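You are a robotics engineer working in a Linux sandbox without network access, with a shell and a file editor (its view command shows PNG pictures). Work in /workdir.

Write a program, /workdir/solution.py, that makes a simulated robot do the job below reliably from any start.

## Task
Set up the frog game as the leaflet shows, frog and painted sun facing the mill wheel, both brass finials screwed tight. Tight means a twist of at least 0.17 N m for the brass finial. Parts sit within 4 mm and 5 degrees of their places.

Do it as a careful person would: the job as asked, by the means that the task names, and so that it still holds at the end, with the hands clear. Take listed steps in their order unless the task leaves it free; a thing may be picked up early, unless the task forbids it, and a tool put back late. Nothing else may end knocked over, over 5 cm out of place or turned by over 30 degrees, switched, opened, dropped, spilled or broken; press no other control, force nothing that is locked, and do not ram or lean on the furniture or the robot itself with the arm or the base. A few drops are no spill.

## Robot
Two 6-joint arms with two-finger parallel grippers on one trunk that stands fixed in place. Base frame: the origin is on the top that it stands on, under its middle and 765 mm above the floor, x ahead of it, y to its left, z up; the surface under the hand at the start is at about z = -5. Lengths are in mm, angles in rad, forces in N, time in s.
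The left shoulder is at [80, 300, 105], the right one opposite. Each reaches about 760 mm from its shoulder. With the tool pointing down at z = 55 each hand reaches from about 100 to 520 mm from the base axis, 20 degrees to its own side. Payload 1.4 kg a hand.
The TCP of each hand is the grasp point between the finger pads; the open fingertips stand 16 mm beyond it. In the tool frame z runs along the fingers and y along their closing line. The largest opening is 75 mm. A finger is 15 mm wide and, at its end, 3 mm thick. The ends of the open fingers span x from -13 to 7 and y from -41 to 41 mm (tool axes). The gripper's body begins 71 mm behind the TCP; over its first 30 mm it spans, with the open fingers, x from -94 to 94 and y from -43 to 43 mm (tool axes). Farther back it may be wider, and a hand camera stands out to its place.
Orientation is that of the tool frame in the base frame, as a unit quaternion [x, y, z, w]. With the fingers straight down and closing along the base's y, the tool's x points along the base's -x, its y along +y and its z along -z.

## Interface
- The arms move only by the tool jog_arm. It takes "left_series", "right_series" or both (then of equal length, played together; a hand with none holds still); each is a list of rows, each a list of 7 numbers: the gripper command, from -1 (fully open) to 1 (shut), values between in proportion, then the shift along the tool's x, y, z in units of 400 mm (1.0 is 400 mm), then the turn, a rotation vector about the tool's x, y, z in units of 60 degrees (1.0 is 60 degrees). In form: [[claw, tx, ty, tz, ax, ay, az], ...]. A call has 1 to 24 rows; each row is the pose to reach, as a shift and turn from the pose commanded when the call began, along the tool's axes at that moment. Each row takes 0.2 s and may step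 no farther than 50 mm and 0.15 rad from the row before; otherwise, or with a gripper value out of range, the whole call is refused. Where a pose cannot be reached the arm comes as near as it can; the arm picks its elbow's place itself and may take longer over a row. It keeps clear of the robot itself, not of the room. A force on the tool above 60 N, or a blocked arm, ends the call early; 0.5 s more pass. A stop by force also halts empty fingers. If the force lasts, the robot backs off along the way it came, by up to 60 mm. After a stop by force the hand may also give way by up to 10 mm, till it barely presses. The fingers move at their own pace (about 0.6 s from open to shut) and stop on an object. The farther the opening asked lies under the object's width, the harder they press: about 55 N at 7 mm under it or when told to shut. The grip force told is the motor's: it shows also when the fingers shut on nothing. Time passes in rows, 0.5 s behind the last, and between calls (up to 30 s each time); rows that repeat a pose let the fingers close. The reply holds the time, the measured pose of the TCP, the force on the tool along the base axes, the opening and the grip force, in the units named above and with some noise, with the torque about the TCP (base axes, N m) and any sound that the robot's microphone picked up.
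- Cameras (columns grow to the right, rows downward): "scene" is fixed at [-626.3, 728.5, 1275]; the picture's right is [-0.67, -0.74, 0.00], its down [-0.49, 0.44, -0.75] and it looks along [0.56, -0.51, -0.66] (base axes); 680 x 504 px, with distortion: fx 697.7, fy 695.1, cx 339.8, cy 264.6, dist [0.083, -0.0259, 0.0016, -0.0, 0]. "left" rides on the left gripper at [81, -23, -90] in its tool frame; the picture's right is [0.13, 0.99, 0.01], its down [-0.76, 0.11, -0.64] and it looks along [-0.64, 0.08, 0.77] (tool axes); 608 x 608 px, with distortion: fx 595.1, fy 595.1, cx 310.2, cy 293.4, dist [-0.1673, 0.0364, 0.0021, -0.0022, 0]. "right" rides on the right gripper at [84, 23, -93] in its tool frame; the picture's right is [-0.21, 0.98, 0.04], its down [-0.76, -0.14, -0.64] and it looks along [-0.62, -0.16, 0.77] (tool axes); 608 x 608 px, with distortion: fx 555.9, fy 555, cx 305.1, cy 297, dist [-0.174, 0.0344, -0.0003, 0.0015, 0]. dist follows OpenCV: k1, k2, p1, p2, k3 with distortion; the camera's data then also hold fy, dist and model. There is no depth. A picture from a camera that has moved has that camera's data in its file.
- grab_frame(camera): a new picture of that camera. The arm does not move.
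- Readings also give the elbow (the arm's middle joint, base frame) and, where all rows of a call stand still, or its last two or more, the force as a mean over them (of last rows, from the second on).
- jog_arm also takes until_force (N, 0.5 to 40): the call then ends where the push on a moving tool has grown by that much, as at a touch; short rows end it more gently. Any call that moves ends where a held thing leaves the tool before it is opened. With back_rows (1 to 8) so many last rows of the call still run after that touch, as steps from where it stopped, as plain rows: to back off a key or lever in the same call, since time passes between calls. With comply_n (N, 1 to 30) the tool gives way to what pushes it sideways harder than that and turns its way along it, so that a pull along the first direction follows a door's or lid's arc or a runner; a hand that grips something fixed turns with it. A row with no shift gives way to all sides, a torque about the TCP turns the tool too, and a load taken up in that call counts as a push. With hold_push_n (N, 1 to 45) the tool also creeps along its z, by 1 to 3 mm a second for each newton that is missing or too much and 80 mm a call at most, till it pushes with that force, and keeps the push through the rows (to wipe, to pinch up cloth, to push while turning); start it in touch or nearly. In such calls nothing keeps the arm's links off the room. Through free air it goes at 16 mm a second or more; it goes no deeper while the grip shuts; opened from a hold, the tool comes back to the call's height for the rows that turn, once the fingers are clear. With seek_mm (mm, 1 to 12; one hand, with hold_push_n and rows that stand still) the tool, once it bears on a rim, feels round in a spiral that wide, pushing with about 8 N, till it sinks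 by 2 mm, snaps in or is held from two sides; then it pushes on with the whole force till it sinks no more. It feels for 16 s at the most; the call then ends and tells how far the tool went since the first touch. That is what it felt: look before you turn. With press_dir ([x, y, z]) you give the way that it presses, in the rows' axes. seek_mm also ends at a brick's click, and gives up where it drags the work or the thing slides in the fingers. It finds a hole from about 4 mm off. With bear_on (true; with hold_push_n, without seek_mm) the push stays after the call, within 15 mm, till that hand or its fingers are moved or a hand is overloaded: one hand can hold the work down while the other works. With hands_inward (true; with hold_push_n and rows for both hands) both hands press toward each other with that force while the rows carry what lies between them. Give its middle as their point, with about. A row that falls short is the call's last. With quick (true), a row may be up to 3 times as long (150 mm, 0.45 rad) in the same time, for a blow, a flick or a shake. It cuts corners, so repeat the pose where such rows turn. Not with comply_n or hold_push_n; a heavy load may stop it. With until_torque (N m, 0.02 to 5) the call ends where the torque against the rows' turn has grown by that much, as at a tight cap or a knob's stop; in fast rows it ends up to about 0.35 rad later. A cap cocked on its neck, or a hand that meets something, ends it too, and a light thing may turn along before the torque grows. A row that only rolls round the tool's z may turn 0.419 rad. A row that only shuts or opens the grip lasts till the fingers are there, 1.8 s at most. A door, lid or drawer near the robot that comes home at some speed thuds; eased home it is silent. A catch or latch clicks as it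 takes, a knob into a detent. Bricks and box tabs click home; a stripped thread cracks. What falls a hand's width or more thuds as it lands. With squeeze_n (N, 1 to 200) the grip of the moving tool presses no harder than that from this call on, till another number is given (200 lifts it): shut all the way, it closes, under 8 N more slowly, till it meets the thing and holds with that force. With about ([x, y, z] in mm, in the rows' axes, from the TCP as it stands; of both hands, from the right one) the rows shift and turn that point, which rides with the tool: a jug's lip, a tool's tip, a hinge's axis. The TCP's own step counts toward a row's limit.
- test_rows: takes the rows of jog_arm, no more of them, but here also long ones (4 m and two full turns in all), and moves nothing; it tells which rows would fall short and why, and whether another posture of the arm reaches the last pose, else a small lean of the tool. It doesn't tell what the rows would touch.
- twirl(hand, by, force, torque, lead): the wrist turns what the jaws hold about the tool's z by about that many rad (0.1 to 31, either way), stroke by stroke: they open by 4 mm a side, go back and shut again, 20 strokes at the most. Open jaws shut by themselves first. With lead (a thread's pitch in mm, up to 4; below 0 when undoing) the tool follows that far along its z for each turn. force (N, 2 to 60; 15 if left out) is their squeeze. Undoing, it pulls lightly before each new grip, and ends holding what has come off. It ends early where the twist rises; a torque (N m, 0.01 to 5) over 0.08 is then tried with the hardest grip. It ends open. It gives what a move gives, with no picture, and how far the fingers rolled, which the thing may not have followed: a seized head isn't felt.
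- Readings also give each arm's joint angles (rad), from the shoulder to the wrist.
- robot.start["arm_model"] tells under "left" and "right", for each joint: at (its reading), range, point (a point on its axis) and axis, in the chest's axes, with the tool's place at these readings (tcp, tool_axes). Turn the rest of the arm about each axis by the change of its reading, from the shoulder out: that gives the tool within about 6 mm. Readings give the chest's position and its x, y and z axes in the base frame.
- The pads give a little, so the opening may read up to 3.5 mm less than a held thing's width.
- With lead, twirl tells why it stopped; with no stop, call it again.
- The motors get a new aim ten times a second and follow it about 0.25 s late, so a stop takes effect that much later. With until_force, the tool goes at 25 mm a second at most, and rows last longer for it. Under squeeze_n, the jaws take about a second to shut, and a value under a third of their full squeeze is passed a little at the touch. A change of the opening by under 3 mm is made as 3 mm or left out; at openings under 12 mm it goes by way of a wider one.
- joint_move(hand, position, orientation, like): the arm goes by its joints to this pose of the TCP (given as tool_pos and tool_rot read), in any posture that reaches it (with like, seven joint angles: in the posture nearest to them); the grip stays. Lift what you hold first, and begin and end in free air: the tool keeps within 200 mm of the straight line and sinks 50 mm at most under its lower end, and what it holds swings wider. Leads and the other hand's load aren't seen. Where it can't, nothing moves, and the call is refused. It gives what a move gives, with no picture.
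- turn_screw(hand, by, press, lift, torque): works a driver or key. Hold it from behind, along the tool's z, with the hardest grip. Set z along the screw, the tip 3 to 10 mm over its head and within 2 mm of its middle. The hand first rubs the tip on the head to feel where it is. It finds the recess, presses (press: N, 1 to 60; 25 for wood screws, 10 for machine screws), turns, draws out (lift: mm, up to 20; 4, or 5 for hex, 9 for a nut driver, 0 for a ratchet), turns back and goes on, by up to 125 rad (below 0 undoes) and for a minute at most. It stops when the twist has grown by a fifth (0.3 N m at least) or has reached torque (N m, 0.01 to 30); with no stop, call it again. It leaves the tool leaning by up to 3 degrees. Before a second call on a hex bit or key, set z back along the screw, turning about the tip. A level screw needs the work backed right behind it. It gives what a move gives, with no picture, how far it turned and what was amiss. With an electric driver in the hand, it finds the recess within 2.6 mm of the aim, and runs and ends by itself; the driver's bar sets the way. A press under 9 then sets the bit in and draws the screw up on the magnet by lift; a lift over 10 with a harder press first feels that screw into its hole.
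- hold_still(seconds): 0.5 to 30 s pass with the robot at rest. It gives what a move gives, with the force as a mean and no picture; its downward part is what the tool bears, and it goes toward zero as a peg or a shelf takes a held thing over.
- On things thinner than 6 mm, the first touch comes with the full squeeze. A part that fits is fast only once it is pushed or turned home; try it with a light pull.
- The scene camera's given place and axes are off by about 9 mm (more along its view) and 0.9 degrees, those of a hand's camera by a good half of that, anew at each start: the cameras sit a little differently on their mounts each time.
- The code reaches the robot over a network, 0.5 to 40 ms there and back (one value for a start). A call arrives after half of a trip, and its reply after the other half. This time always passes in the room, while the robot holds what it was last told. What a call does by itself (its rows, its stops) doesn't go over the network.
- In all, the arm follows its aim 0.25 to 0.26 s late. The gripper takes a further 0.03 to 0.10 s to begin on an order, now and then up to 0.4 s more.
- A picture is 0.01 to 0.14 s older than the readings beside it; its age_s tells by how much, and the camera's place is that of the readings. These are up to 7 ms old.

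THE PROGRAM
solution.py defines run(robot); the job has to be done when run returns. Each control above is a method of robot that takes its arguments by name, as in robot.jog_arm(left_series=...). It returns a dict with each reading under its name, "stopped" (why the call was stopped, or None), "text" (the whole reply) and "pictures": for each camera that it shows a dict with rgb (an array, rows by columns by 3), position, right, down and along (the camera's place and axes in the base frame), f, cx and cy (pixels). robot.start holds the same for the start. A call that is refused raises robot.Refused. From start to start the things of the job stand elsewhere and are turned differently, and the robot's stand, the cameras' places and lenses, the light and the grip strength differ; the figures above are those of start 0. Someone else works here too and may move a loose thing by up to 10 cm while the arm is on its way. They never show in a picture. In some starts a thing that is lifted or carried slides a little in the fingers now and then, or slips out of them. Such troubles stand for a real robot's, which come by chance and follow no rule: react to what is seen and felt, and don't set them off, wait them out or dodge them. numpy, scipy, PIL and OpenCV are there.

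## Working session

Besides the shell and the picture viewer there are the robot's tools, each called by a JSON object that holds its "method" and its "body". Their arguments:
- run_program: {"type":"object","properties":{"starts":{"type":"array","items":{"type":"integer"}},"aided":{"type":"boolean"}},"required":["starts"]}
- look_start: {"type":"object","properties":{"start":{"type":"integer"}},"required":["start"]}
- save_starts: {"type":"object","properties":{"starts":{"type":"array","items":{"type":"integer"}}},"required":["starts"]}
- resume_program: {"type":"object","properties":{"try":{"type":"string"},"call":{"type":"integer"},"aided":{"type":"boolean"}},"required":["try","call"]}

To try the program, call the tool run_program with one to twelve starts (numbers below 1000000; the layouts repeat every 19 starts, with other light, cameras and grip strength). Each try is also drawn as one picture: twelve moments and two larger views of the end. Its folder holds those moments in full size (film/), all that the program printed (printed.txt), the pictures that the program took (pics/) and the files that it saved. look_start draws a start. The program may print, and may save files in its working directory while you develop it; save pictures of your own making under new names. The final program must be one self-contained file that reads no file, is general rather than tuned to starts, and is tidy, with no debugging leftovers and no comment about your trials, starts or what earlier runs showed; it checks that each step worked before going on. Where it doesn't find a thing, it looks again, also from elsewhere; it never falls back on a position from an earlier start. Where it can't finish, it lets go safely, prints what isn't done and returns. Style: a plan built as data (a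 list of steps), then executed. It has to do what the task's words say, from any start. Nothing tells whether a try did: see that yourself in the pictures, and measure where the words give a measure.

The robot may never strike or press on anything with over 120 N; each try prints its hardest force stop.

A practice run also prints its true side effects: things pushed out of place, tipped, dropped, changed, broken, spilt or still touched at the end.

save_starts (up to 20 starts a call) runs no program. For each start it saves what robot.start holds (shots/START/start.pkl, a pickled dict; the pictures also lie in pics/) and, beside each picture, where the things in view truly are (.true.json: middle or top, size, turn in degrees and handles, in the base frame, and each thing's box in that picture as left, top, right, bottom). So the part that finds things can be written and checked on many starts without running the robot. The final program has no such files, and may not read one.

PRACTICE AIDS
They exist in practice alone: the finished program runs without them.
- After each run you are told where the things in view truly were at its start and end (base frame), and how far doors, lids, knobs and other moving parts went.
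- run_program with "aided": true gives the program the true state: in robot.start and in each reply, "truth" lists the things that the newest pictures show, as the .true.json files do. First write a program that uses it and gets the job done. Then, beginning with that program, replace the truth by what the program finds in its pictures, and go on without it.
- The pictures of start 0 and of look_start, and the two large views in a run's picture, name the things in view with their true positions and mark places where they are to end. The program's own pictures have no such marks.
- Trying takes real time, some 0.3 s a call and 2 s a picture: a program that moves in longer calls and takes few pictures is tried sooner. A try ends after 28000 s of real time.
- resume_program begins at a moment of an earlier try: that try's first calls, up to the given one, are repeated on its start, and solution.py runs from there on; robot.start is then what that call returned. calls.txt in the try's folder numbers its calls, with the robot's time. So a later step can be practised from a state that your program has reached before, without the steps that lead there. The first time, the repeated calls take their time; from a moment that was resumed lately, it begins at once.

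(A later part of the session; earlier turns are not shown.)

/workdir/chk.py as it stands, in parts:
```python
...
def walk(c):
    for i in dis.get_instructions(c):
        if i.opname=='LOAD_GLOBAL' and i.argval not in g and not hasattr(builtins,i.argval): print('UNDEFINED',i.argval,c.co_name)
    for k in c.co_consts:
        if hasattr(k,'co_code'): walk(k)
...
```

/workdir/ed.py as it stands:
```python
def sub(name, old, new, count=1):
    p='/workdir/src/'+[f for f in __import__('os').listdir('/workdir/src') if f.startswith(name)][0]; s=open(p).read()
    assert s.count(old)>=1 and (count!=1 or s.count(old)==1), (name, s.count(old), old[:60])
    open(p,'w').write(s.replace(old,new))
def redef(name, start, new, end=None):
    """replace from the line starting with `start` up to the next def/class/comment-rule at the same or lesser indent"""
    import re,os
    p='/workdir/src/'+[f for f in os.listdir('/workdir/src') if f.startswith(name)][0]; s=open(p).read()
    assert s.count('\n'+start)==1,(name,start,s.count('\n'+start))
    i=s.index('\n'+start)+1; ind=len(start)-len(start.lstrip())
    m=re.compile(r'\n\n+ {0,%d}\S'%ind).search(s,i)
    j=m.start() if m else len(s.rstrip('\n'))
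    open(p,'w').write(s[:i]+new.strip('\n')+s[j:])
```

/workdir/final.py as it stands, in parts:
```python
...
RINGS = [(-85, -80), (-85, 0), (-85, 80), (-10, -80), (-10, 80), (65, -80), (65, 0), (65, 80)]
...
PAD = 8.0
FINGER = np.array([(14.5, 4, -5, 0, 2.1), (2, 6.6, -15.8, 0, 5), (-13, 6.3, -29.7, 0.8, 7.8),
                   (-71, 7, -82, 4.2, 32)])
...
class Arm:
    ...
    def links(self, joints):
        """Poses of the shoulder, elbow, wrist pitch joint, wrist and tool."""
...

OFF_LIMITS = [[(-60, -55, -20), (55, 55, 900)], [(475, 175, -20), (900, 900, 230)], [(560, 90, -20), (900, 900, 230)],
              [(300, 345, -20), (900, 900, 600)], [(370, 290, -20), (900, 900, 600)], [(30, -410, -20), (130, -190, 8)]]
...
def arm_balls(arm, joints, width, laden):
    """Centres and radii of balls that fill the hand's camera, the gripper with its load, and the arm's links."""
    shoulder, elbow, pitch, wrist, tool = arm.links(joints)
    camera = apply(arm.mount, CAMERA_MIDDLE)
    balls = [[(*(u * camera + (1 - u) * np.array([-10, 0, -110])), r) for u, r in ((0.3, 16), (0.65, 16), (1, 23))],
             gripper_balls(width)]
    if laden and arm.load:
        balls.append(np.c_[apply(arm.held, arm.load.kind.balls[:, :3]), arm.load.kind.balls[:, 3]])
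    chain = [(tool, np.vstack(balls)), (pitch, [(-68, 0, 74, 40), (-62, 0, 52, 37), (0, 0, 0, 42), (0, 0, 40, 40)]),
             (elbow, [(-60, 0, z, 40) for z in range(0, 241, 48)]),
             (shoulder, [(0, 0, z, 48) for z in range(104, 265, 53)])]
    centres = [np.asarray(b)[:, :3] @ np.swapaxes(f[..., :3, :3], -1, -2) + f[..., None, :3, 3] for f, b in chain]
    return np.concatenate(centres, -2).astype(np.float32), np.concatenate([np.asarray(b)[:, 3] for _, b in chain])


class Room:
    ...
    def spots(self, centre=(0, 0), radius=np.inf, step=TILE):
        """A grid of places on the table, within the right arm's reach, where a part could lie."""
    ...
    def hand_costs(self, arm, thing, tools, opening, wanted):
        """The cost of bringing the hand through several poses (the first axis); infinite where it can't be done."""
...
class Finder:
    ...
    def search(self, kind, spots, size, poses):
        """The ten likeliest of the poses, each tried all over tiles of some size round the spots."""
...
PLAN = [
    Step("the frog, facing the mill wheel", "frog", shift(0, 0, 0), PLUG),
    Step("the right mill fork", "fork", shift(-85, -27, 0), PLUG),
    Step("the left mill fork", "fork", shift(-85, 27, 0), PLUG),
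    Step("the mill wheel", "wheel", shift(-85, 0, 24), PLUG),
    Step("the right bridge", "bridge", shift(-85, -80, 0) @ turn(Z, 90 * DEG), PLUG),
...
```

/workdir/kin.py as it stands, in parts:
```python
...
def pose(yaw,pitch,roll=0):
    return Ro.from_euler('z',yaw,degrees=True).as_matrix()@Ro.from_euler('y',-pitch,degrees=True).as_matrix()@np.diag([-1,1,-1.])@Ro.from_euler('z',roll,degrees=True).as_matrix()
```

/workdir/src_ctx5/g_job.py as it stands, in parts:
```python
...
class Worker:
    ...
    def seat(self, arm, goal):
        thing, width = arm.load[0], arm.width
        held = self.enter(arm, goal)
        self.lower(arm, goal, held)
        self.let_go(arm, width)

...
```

View /workdir/runs/062_start131/film.png

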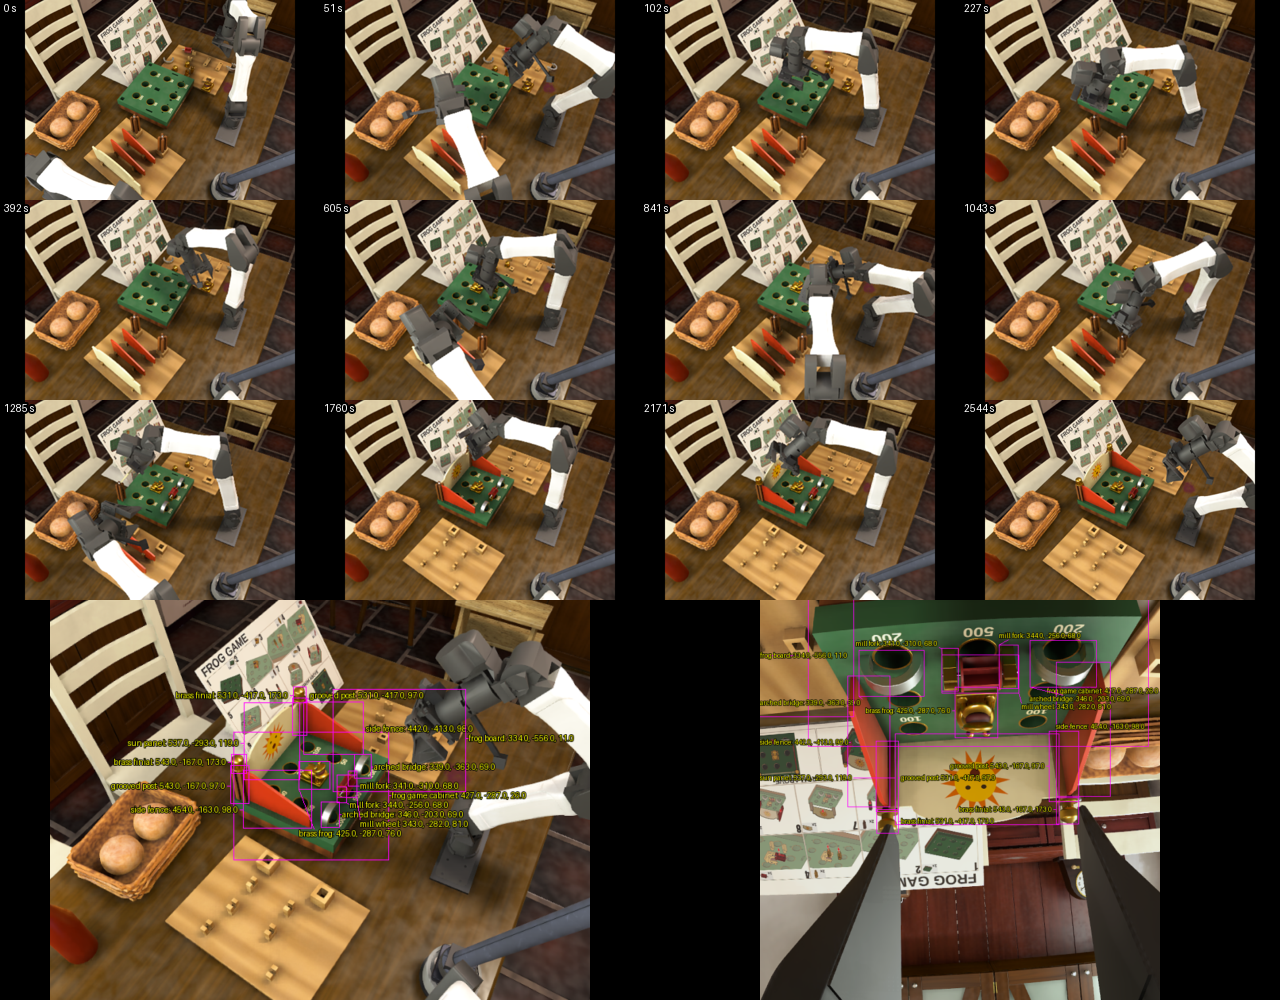

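```bash
cd /workdir && cat fin.py chk.py; cat src/a_base.py src/b_cam.py
```

```text
import glob,re
src=''.join(open(f).read() for f in sorted(glob.glob('src/[a-x]_*.py')))
out=[l for l in src.split('\n') if not re.match(r'\s*(trace|keep_view|keep_fit|mark)\(',l)]
s=re.sub(r'\n+\n# ------',lambda m:'\n\n\n# ------','\n'.join(out)).rstrip('\n')+'\n'
open('final.py','w').write(s)
compile(s,'f','exec'); print(len(s.split('\n')),'lines;',sum(len(l)>120 for l in s.split('\n')),'over 120')
import dis,builtins,runpy,ast,re
src=open('solution.py').read(); g=runpy.run_path('solution.py')
def walk(c):
    for i in dis.get_instructions(c):
        if i.opname=='LOAD_GLOBAL' and i.argval not in g and not hasattr(builtins,i.argval): print('UNDEFINED',i.argval,c.co_name)
    for k in c.co_consts:
        if hasattr(k,'co_code'): walk(k)
walk(compile(src,'s','exec'))
T=ast.parse(src); defined={n.attr for n in ast.walk(T) if isinstance(n,ast.Attribute) and isinstance(n.ctx,ast.Store)}|{n.name for n in ast.walk(T) if isinstance(n,ast.FunctionDef)}|{x.id for c in ast.walk(T) if isinstance(c,ast.ClassDef) for n in c.body if isinstance(n,(ast.AnnAssign,ast.Assign)) for x in ast.walk(n) if isinstance(x,ast.Name)}
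for n in ast.walk(T):
    if isinstance(n,ast.Attribute) and (getattr(n.value,'id',None) or getattr(n.value,'attr',None)) in('self','arm','room','thing','kind','move','view','step','right','left','fit','worker') and n.attr not in defined and n.attr not in('__dict__',): print('ATTR?',n.attr,n.lineno)
"""Sets up the frog game in the leaflet's order.

Lengths are in mm, angles in rad, poses are 4 x 4 matrices.  The cabinet's frame has its
origin in the middle of the green top, x away from the robot and z up.
"""
import contextlib
import copy
import functools
import itertools
from dataclasses import dataclass, field

import cv2
import numpy as np
from scipy.optimize import least_squares
from scipy.sparse.csgraph import dijkstra
from scipy.spatial import ConvexHull
from scipy.spatial.distance import cdist
from scipy.spatial.transform import Rotation

X, Y, Z = np.eye(3)
DEG = np.pi / 180


class Trouble(Exception):
    """A step could not be done as planned."""


class Lost(Trouble):
    """A part is not where it was thought to be."""

    def __init__(self, thing, why):
        super().__init__(f"the {thing.kind.name} {why}")
        self.thing = thing


# ---------------------------------------------------------------- poses

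def frame(rot=None, pos=(0, 0, 0)):
    pose = np.eye(4)
    if rot is not None:
        pose[:3, :3] = rot
    pose[:3, 3] = pos
    return pose


def shift(*pos):
    return frame(None, np.ravel(pos))


def turn(axis, angle=1.0):
    return frame(cv2.Rodrigues(np.asarray(axis, float) * angle)[0])


def twist(v):
    """The pose of a shift v[:3] and a rotation vector v[3:]."""
    return frame(cv2.Rodrigues(np.array(v[3:6], float))[0], v[:3])


def rotvec(pose):
    return Rotation.from_matrix(pose[..., :3, :3]).as_rotvec()


def inv(pose):
    out = np.array(pose)
    out[..., :3, :3] = np.swapaxes(pose[..., :3, :3], -1, -2)
    out[..., :3, 3] = -(out[..., :3, :3] @ pose[..., :3, 3:])[..., 0]
    return out


def apply(pose, points):
    return np.asarray(points, float) @ pose[:3, :3].T + pose[:3, 3]


def about(point, pose):
    """The motion `pose`, carried out about `point`."""
    return shift(point) @ pose @ shift(-np.asarray(point))


def unit(v):
    return v / (np.linalg.norm(v, axis=-1, keepdims=True) + 1e-12)


def gap(a, b):
    """Distance and angle between two poses."""
    return np.linalg.norm(a[:3, 3] - b[:3, 3]), np.linalg.norm(rotvec(inv(a) @ b))


def in_steps(poses, far, angle):
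    """The poses after the first, with more between them wherever a step would be longer than given."""
    steps = []
    for a, b in zip(poses, poses[1:]):
        count = int(np.divide(gap(a, b), (far, angle)).max()) + 1
        steps += [frame((a @ turn(rotvec(inv(a) @ b), u))[:3, :3], a[:3, 3] + u * (b[:3, 3] - a[:3, 3]))
                  for u in np.arange(1, count + 1) / count]
    return steps


def spread(mm, degrees):
    """A doubt about a pose: a 6 x 6 matrix whose columns are the twists by which it may be off."""
    return np.diag(np.r_[np.broadcast_to(mm, 3), np.broadcast_to(degrees, 3) * DEG])


def spread_about(axes, doubt):
    """A doubt that holds along and about `axes`, which is a pose in the thing's own frame."""
    rot = axes[:3, :3]
    return np.block([[rot, np.cross(axes[:3, 3], rot.T).T], [np.zeros((3, 3)), rot]]) @ doubt


def heading(pose):
    return np.arctan2(pose[1, 0], pose[0, 0])


def tool_rot(yaw, pitch, roll=0.0):
    """A tool that points down, pitched toward the direction `yaw`."""
    return turn(Z, yaw) @ turn(Y, np.pi - pitch) @ turn(Z, roll)


def spins(axis, angles):
    """Rotations about the axis 0, 1 or 2 for a whole array of angles."""
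    out = np.tile(np.eye(4), np.shape(angles) + (1, 1))
    i, j = (axis + 1) % 3, (axis + 2) % 3
    out[..., i, i] = out[..., j, j] = np.cos(angles)
    out[..., j, i] = np.sin(angles)
    out[..., i, j] = -np.sin(angles)
    return out


# ---------------------------------------------------------------- pictures

SLANTS, MAP_BORDER = 12, 52


class View:
    """One picture with its lens and the best known pose of its camera."""

    def __init__(self, picture, arm=None):
        self.rgb = np.asarray(picture["rgb"])
        self.size = np.array(self.rgb.shape[1::-1])
        self.focal = np.array([picture["f"], picture.get("fy", picture["f"])])
        self.centre = np.array([picture["cx"], picture["cy"]])
        self.dist = np.array(picture.get("dist", np.zeros(5)), float)
        axes = np.array([picture["right"], picture["down"], picture["along"]]).T
        self.told = frame(Rotation.from_matrix(axes).as_matrix(), picture["position"])
        self.pose = self.told
        self.arm = arm
        self.joints = self.lash = None
        self.width = 75.0
        self.on_cabinet = None
        self.screens = []

    @property
    @functools.lru_cache(2)
    def image(self):
        return cv2.GaussianBlur(self.rgb.astype(np.float32) / 255, (0, 0), 0.8)

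    @property
    @functools.lru_cache(7)
    def tones(self):
        """Brightness and two hues, on scales on which light and shade count little."""
        mix = np.array([[0.33, 0.33, 0.33], [0.7, -0.7, 0], [0.35, 0.35, -0.7]], np.float32)
        return cv2.transform(np.log(self.image + 0.12), mix)

    def grain(self):
        """The slope of the tones that noise alone gives."""
        return 0.004 + float(np.median(np.linalg.norm(self.tones[::4, 2:] - self.tones[::4, :-2], axis=2))) / 2

    def open_map(self, screens=()):
        """0 where a gripper or one of the (solid, pose, margin) in `screens` fills the picture, else 1."""
        uv = np.stack(np.meshgrid(*[np.arange(3, n, 6) for n in self.size]), -1)
        eye = self.pose[:3, 3]
        points, clear = eye + 900 * self.rays(uv), np.ones(uv.shape[:2], np.float32)
        for solid, pose, margin in [*self.screens, *screens]:
            clear.flat[solid.hides(apply(inv(pose), points), apply(inv(pose), eye), margin)] = 0
        return cv2.resize(cv2.erode(clear, np.ones((3, 3))), self.size)

    def edge_maps(self, scale, clear=1.0):
        """For each of several directions, how much an edge across it speaks for an outline there.

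        The maps count in hundredths, have one cell for `scale` pixels, and a border of MAP_BORDER cells.
        """
        du, dv = (cv2.Sobel(self.tones, cv2.CV_32F, *order, scale=1 / 8) for order in ((1, 0), (0, 1)))
        uu, uv, vv = (cv2.transform(product, np.ones((1, 3))) for product in (du * du, du * dv, dv * dv))
        slopes = [np.sqrt(np.abs(c * c * uu + 2 * c * s * uv + s * s * vv))
                  for c, s in np.float32([(np.cos(a), np.sin(a)) for a in np.arange(SLANTS) * np.pi / SLANTS])]
        maps = []
        for across, along in zip(slopes, slopes[SLANTS // 2:] + slopes[:SLANTS // 2]):
            crest = across / (cv2.dilate(across, np.ones((3, 3))) + 1e-6)
            edge = np.clip((across - 1.5 * along - self.grain) / (2.5 * self.grain), 0, 1) * crest * crest
            edge = cv2.GaussianBlur(cv2.dilate(edge, np.ones((scale | 1,) * 2)), (0, 0), 0.6 * scale)
            maps.append(edge[::scale, ::scale])
        chance = 0.1 + 0.8 * cv2.GaussianBlur(np.mean(maps, 0), (0, 0), 4)
        maps = (maps - chance) * np.broadcast_to(np.float32(clear), uu.shape)[::scale, ::scale]
        return np.pad(np.rint(100 * maps).astype(np.int8), [(0, 0), (MAP_BORDER,) * 2, (MAP_BORDER,) * 2])

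    def pixels(self, local):
        """Pixels of points given in the camera's frame."""
        depth = np.maximum(local[..., 2], 1e-3)
        x, y = local[..., 0] / depth, local[..., 1] / depth
        k1, k2, p1, p2, k3 = self.dist
        r = np.minimum(x * x + y * y, 1.2)
        g = 1 + r * (k1 + r * (k2 + r * k3))
        x, y = np.clip(x, -30, 30), np.clip(y, -30, 30)
        bent = np.stack([x * g + 2 * p1 * x * y + p2 * (r + 2 * x * x),
                         y * g + p1 * (r + 2 * y * y) + 2 * p2 * x * y], -1)
        return bent * self.focal + self.centre

    def project(self, points):
        return self.pixels(apply(inv(self.pose), points))

    def inside(self, uv, border=3):
        return (uv > border).all(-1) & (uv < self.size - 1 - border).all(-1)

    def rays(self, uv):
        lens = np.array([[self.focal[0], 0, self.centre[0]], [0, self.focal[1], self.centre[1]], [0, 0, 1]])
        flat = cv2.undistortPointsIter(np.array(uv, float).reshape(-1, 1, 2), lens, self.dist,
                                       None, None, (3, 30, 1e-8)).reshape(-1, 2)
        return np.c_[flat, np.ones(len(flat))] @ self.pose[:3, :3].T

    def on_level(self, uv, z):
        rays = self.rays(uv)
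        return self.pose[:3, 3] + rays * ((z - self.pose[2, 3]) / np.minimum(rays[:, 2], -1e-3))[:, None]


def sample(image, uv, border=cv2.BORDER_REPLICATE):
    flat = uv.reshape(-1, uv.shape[-2], 2).astype(np.float32)
    out = cv2.remap(image, flat[..., 0], flat[..., 1], cv2.INTER_LINEAR, borderMode=border)
    return out.reshape(uv.shape[:-1] + image.shape[2:])


def slants(normal):
    return np.rint(np.arctan2(normal[..., 1], normal[..., 0]) * SLANTS / np.pi).astype(int) % SLANTS


def match(maps, uv, normal, moves):
    """The mean of the edge maps under outlines, for each of several moves of them; all in the maps' cells."""
    span = min(int(np.abs(moves).max()) + 1, MAP_BORDER // 2 - 1)
    windows = np.lib.stride_tricks.sliding_window_view(maps, (2 * span + 1,) * 2, (1, 2))
    corner = np.clip(np.rint(uv).astype(int) + MAP_BORDER - span, 0, np.array(windows.shape[2:0:-1]) - 1)
    du, dv = np.rint(moves.T + span).astype(int).clip(0, 2 * span)
    return windows[slants(normal), corner[..., 1], corner[..., 0]].mean(-3, np.float32)[..., dv, du] / 100


def pixel_normals(view, local, along, outward):
    """Pixels of edge points, and the edges' normals in the picture, turned toward `outward`."""
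    uv = view.pixels(local)
    step = view.pixels(local + 0.1 * along) - uv
    normal = unit(np.c_[step[:, 1], -step[:, 0]])
    side = ((view.pixels(local + 0.1 * outward) - uv) * normal).sum(1)
    return uv, normal * np.where(side < 0, -1, 1)[:, None]


def pose_jacobian(view, local, normal):
    """How far the pixels move along `normal` with a small twist in the camera's frame."""
    uv = view.pixels(local)
    grad = np.stack([((view.pixels(local + 0.01 * e) - uv) * normal).sum(1) for e in np.eye(3)], 1) / 0.01
    return np.c_[grad, np.cross(local, grad)]


def peak(strength, offsets, weight):
    """The strongest weighted peak of each row: its offset, to a fraction of a pixel, and height."""
    inner = strength[:, 1:-1]
    tops = (inner >= strength[:, :-2]) & (inner >= strength[:, 2:])
    i = (inner * tops * weight[..., 1:-1]).argmax(1) + 1
    rows = np.arange(len(i))
    a, b, c = strength[rows, i - 1], strength[rows, i], strength[rows, i + 1]
    fine = np.clip(0.5 * (a - c) / (a - 2 * b + c - 1e-9), -1, 1) * (offsets[1] - offsets[0])
    return offsets[i] + fine, b * tops[rows, i - 1], i


# ---------------------------------------------------------------- the cabinet

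CABINET_HALF = (127.0, 142.0)
CABINET_HEIGHT = 62.0
RINGS = [(-85, -80), (-85, 0), (-85, 80), (-10, -80), (-10, 80), (65, -80), (65, 0), (65, 80)]


def cabinet_edges():
    """Points on the edges of the top, their outward normals and their kind."""
    rows = []

    def circle(x, y, r, z, count, kind):
        for a in np.arange(count) * 2 * np.pi / count:
            rows.append((x + r * np.cos(a), y + r * np.sin(a), z, np.cos(a), np.sin(a), 0, kind))

    def oblong(x, y, a, b, count, kind):
        for side, u in itertools.product((-1, 1), (np.arange(count) + 0.5) / count * 1.6 - 0.8):
            rows.append((x + u * a, y + side * b, 0, 0, side, 0, kind))
            rows.append((x + side * a, y + u * b, 0, side, 0, 0, kind))

    for x, y in RINGS:
        circle(x, y, 19.3, 0, 28, 1)
        circle(x, y, 16.7, 0.35, 28, 2)
    oblong(0, 0, 12.05, 8.1, 7, 0)
    for side in (-1, 1):
        oblong(-85, 27 * side, 5.1, 4.1, 4, 0)
        oblong(-30, 125 * side, 15.85, 3.35, 6, 0)
        oblong(110, 125 * side, 8.05, 8.05, 6, 0)
        for y in (56, 104):
            circle(-85, y * side, 3.2, 0, 10, 0)
    oblong(0, 0, *CABINET_HALF, 40, 3)
    rows = np.array(rows, float)
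    return rows[:, :3], rows[:, 3:6], rows[:, 6].astype(int)


CABINET_EDGES = cabinet_edges()


def fit_cabinet(view, seen, reaches, doubt, bare):
    """Refines `seen`, the cabinet's pose in the camera's frame, on the `bare` edges of its top.

    The camera may be off by `doubt` (mm, rad).  Gives the pose, the count of edge points
    that agree and the count in view.
    """
    points, outward, kind = CABINET_EDGES
    prior, first, off = np.diag(np.repeat(doubt, 3) ** -2.0), seen, np.zeros(6)
    for reach in reaches:
        local = apply(seen, points)
        uv, normal = pixel_normals(view, local, np.cross(Z, outward) @ seen[:3, :3].T, outward @ seen[:3, :3].T)
        shown = view.inside(uv) & (local[:, 2] > 30) & bare
        offsets = np.arange(-reach - 1, reach + 1.01, 0.5)
        line = sample(view.image, uv[:, None] + offsets[None, :, None] * normal[:, None])
        step, level = line[:, 2:] - line[:, :-2], line[:, 1:-1].mean(2) + 0.15
        strength = np.choose(kind[:, None], [step[..., 1], 0.6 * step[..., 1] - step[..., 0], step[..., 0],
                                             np.linalg.norm(step, axis=2)]).clip(0)
        found, height, i = peak(strength, offsets[1:-1], np.exp(-0.8 * (offsets[1:-1] / reach) ** 2))
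        trust = np.clip(height / level[np.arange(len(i)), i] / 0.08, 0, 1) ** 2 * shown
        target = uv + found[:, None] * normal
        for _ in range(3):
            local = apply(seen, points)
            miss = ((view.pixels(local) - target) * normal).sum(1) * shown
            jac = pose_jacobian(view, local, normal) * shown[:, None]
            weight = trust / (1 + (4 * miss / reach) ** 2) * 2 / reach
            off = off - np.linalg.solve((jac.T * weight) @ jac + prior, (jac.T * weight) @ miss + prior @ off)
            seen = twist(off) @ first
    return seen, (trust * (np.abs(miss) < 0.9)).sum(), shown.sum()


def green_patch(view, level):
    """The middle of the green patch that is most like the cabinet's top, or None."""
    grid = np.stack(np.meshgrid(np.arange(100, 700, 4.0), np.arange(-600, 300, 4.0), [level]), -1)[:, :, 0]
    r, g, b = np.moveaxis(sample(view.image, view.project(grid), cv2.BORDER_CONSTANT), -1, 0)
    green = np.clip((g - np.maximum(r, b)) / (g + 0.05) / 0.06, 0, 1)
    share = cv2.GaussianBlur(cv2.blur(green, (64, 71), borderType=cv2.BORDER_CONSTANT), (0, 0), 3)
    return grid.reshape(-1, 3)[share.argmax()] if share.max() > 0.1 else None


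def guess_cabinet(view, seen, span=230):
    """Poses of the cabinet that fit the dark score holes, given only a rough pose `seen`."""
    ticks = np.arange(-span, span, 1.0)
    local = apply(seen, np.stack([*np.meshgrid(ticks, ticks), np.zeros((len(ticks),) * 2)], -1))
    uv = view.pixels(local)
    uv[local[..., 2] < 40] = -9
    flat = np.log(sample(view.image[..., 1], uv, cv2.BORDER_CONSTANT) + 0.06)
    soft = cv2.GaussianBlur(flat, (0, 0), 3)
    around = np.sort([np.roll(soft, (int(25 * np.sin(a)), int(25 * np.cos(a))), (0, 1))
                      for a in np.arange(12) * np.pi / 6], 0)
    dark = around[2] - cv2.GaussianBlur(flat, (0, 0), 5)
    spots = np.argwhere((dark == cv2.dilate(dark, np.ones((31, 31)))) & (dark > 0.2))
    spots = spots[np.argsort(-dark[tuple(spots.T)])[:12]]
    holes = spots[:, 1] - span + 1j * (spots[:, 0] - span)
    model = np.array([x + 1j * y for x, y in RINGS])
    matches = set()
    for (i, j), (a, b) in itertools.product(itertools.combinations(range(len(holes)), 2),
                                            itertools.permutations(range(len(model)), 2)):
        ratio = (holes[i] - holes[j]) / (model[a] - model[b])
        if abs(np.log(ratio)) < 0.4:
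            apart = np.abs((ratio * (model - model[a]) + holes[i])[:, None] - holes)
            matches.add(tuple((m, apart[m].argmin()) for m in range(len(model)) if apart[m].min() < 18))
    guesses = []
    for match in sorted(matches, key=lambda m: (-len(m), m))[:8]:
        points = np.array([(*RINGS[m], 0) for m, _ in match])
        target = np.array([uv[tuple(spots[h])] for _, h in match])

        def misses(v):
            return np.r_[(view.pixels(apply(seen @ twist(v), points)) - target).ravel() / 2, v[:3] / 60, v[3:] / 0.1]

        guesses.append(seen @ twist(least_squares(misses, np.zeros(6)).x))
    return guesses
```

```bash
cd /workdir && python3 fin.py && awk 'length>120{print FILENAME": "FNR": "$0}' final.py; grep -n "field\b\|slips\|\.cost\b\|trace\|print(\|open(\|truth\|pickle" final.py; python3 - <<'E'
import ast,re,collections
s=open('/workdir/final.py').read(); T=ast.parse(s)
names=set()
for n in ast.walk(T):
    if isinstance(n,(ast.FunctionDef,ast.ClassDef)): names.add(n.name)
    if isinstance(n,ast.alias): names.add(n.asname or n.name)
for n in T.body:
    if isinstance(n,ast.Assign): names|={x.id for t in n.targets for x in ast.walk(t) if isinstance(x,ast.Name)}
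print('once:',[x for x in names if len(re.findall(r'\b%s\b'%re.escape(x),s))<2])
for f in ast.walk(T):
    if isinstance(f,ast.FunctionDef):
        st={x.id for x in ast.walk(f) if isinstance(x,ast.Name) and isinstance(x.ctx,ast.Store)}|{a.arg for a in f.args.args}
        ld={x.id for x in ast.walk(f) if isinstance(x,ast.Name) and isinstance(x.ctx,ast.Load)}
        u=st-ld-{'_','self'}
        if u: print('unused in',f.name,u)
at_s={n.attr for n in ast.walk(T) if isinstance(n,ast.Attribute) and isinstance(n.ctx,ast.Store)}; at_l={n.attr for n in ast.walk(T) if isinstance(n,ast.Attribute) and isinstance(n.ctx,ast.Load)}
print('attrs never read',at_s-at_l)
E
grep -n "#" final.py | grep -v "# ---"
```

```text
2552 lines; 2 over 120
final.py: 806:                          (10, 90, 12, 12, 15.5), (10, 30, 12, 12, 15.5), (50, -33, 12, 4, 24.5), (50, -87, 12, 4, 24.5)]),
final.py: 1397:         return unlucky + self.hand_costs(arm, thing, stages, kind.widths + pick.spare, wanted & (tools[..., 2, 2] < -0.1))
10:from dataclasses import dataclass, field
514:    slips: np.ndarray = None
529:    free, slips = np.zeros(6), np.zeros((count, 2))
541:            strength = edge_profiles(view, uv + scales[k] * slips[k], normal, offsets)
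550:            return Fit(placed, 0.0, 0.0, np.eye(6), slips)
552:        now, step = np.r_[free, slips.ravel()], np.zeros(6 + 2 * count)
557:        free, slips = free + step[:6], slips + step[6:].reshape(-1, 2)
560:               slips * scales[:, None])
1159:     for x in range(-2, 3) for z in range(-2, 3) if 0 < abs(x) + abs(z) < 4), key=lambda pick: pick.cost)
1403:            wanted = np.min(costs, 0) > pick.cost + 0.3 if costs else True
1404:            costs.append(self.grip_costs(arm, thing, thing.pose, [kind.rise], wanted, pick)[0] + pick.cost)
2549:        print(f"Stopped: {trouble}.")
2551:    print("Not done: " + "; ".join(step.words for step in to_do) if to_do else "The frog game is set up.")
once: ['field', 'on_level']
unused in arm_balls {'wrist'}
attrs never read set()
2077:                arm.shake(top)  # Without the pull, a rack that hangs on draws the hand down.
2454:                self.put_aside(wheel)  # It would roll off the shaken board.
```

```bash
cd /workdir && python3 - <<'E'
from ed import *
sub('a_','from dataclasses import dataclass, field','from dataclasses import dataclass')
sub('a_','''"""Sets up the frog game in the leaflet's order.

Lengths''','''"""Sets up the frog game in the leaflet's order.

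The arms first learn their own errors from views of the cabinet, and find the parts by their outlines.  Then the
steps of PLAN are carried out: the right hand fits each part while the left hand's camera watches, and a step
counts as done once the cameras show the part in its seat.

Lengths''')
sub('b_cam','''
    def on_level(self, uv, z):
        rays = self.rays(uv)
        return self.pose[:3, 3] + rays * ((z - self.pose[2, 3]) / np.minimum(rays[:, 2], -1e-3))[:, None]
''','')
sub('b_cam','''    for match in sorted(matches, key=lambda m: (-len(m), m))[:8]:
        points = np.array([(*RINGS[m], 0) for m, _ in match])
        target = np.array([uv[tuple(spots[h])] for _, h in match])
''','''    for pairs in sorted(matches, key=lambda m: (-len(m), m))[:8]:
        points = np.array([(*RINGS[m], 0) for m, _ in pairs])
        target = np.array([uv[tuple(spots[h])] for _, h in pairs])
''')
sub('c_','''                         (10, 90, 12, 12, 15.5), (10, 30, 12, 12, 15.5), (50, -33, 12, 4, 24.5), (50, -87, 12, 4, 24.5)]),''',
'''                         (10, 90, 12, 12, 15.5), (10, 30, 12, 12, 15.5),
                         (50, -33, 12, 4, 24.5), (50, -87, 12, 4, 24.5)]),''')
sub('e_','''        return unlucky + self.hand_costs(arm, thing, stages, kind.widths + pick.spare, wanted & (tools[..., 2, 2] < -0.1))''',
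'''        downward = tools[..., 2, 2] < -0.1
        return unlucky + self.hand_costs(arm, thing, stages, kind.widths + pick.spare, wanted & downward)''')
sub('e_','''    shoulder, elbow, pitch, wrist, tool = arm.links(joints)
    camera''','''    shoulder, elbow, pitch, _, tool = arm.links(joints)
    camera''')
sub('e_','''OFF_LIMITS = [[''','''# Boxes (low and high corner) that the arms stay out of: the robot's own stand and the far left of the table,
# which the job doesn't need; and, till it has been looked over, whatever part of the table may hold things.
OFF_LIMITS = [[''')
sub('c_','''FINGER = np.array(''','''# Sections of a finger: z, front and rear x, inner and outer face beyond half the opening.
FINGER = np.array(''')
s=open('fin.py').read()
s=s.replace("open('final.py','w')","""for a,b in (("    slips: np.ndarray = None\\n",""),("np.eye(6), slips)","np.eye(6))"),(",\\n               slips * scales[:, None])",")"),("    goal: int\\n    cost: float\\n","    goal: int\\n"),("else None, total.min())","else None)")):
    assert s.count(a)==1,a
    s=s.replace(a,b)
open('final.py','w')""")
open('fin.py','w').write(s)
E
python3 fin.py && cp final.py solution.py && python3 chk.py; grep -n "^\s*$" -A1 final.py | grep -c . ; python3 - <<'E'
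import re
s=open('/workdir/solution.py').read()
print('triple blank lines:',len(re.findall(r'\n\n\n\n',s)),'| trailing spaces:',len(re.findall(r' +\n',s)))
print([l for l in s.split('\n') if re.search(r'(?i)\b(trial|layout|earlier run|debug|todo|aided)\b',l)])
E
tail -32 solution.py
```

```text
2554 lines; 0 over 120
ATTR? min 1379
ATTR? min 1014
ATTR? clip 1380
994
triple blank lines: 0 | trailing spaces: 0
[]
        views, undone = [], []
        self.stand_by(self.left)
        for _ in range(4):
            views.append(self.watch(self.right, 30 * Z, 380, views, 0.45))
            self.anchor(views[-1])
        for step in plan:
            thing, = (thing for thing in self.room.things if thing.seat is step.seat)
            fit = self.sight(thing, step.seat, views)
            thing.pose = self.cabinet.pose @ step.seat
            if fit.shown > 150 and fit.score < 0.33:
                thing.seat = None
                undone.append(step)
        return undone

    def park(self):
        for action in (self.free_hand, lambda: self.stand_by(self.left), lambda: self.stand_by(self.right)):
            with contextlib.suppress(Trouble):
                action()


def run(robot):
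    worker, to_do = Worker(robot), list(PLAN)
    try:
        worker.calibrate()
        worker.take_stock()
        worker.work_off(to_do)
        to_do += worker.review(PLAN)
        worker.work_off(to_do)
    except Exception as trouble:
        print(f"Stopped: {trouble}.")
    worker.park()
    print("Not done: " + "; ".join(step.words for step in to_do) if to_do else "The frog game is set up.")
```

```bash
cd /workdir && grep -c "trace\|keep_fit\|keep_view\|Spy" solution.py; cmp solution.py final.py && md5sum solution.py; ls runs | grep -c "start10[0-9][0-9]"
```

```text
0
66f0757e9d42833e70241db43becf4d0  solution.py
0
```

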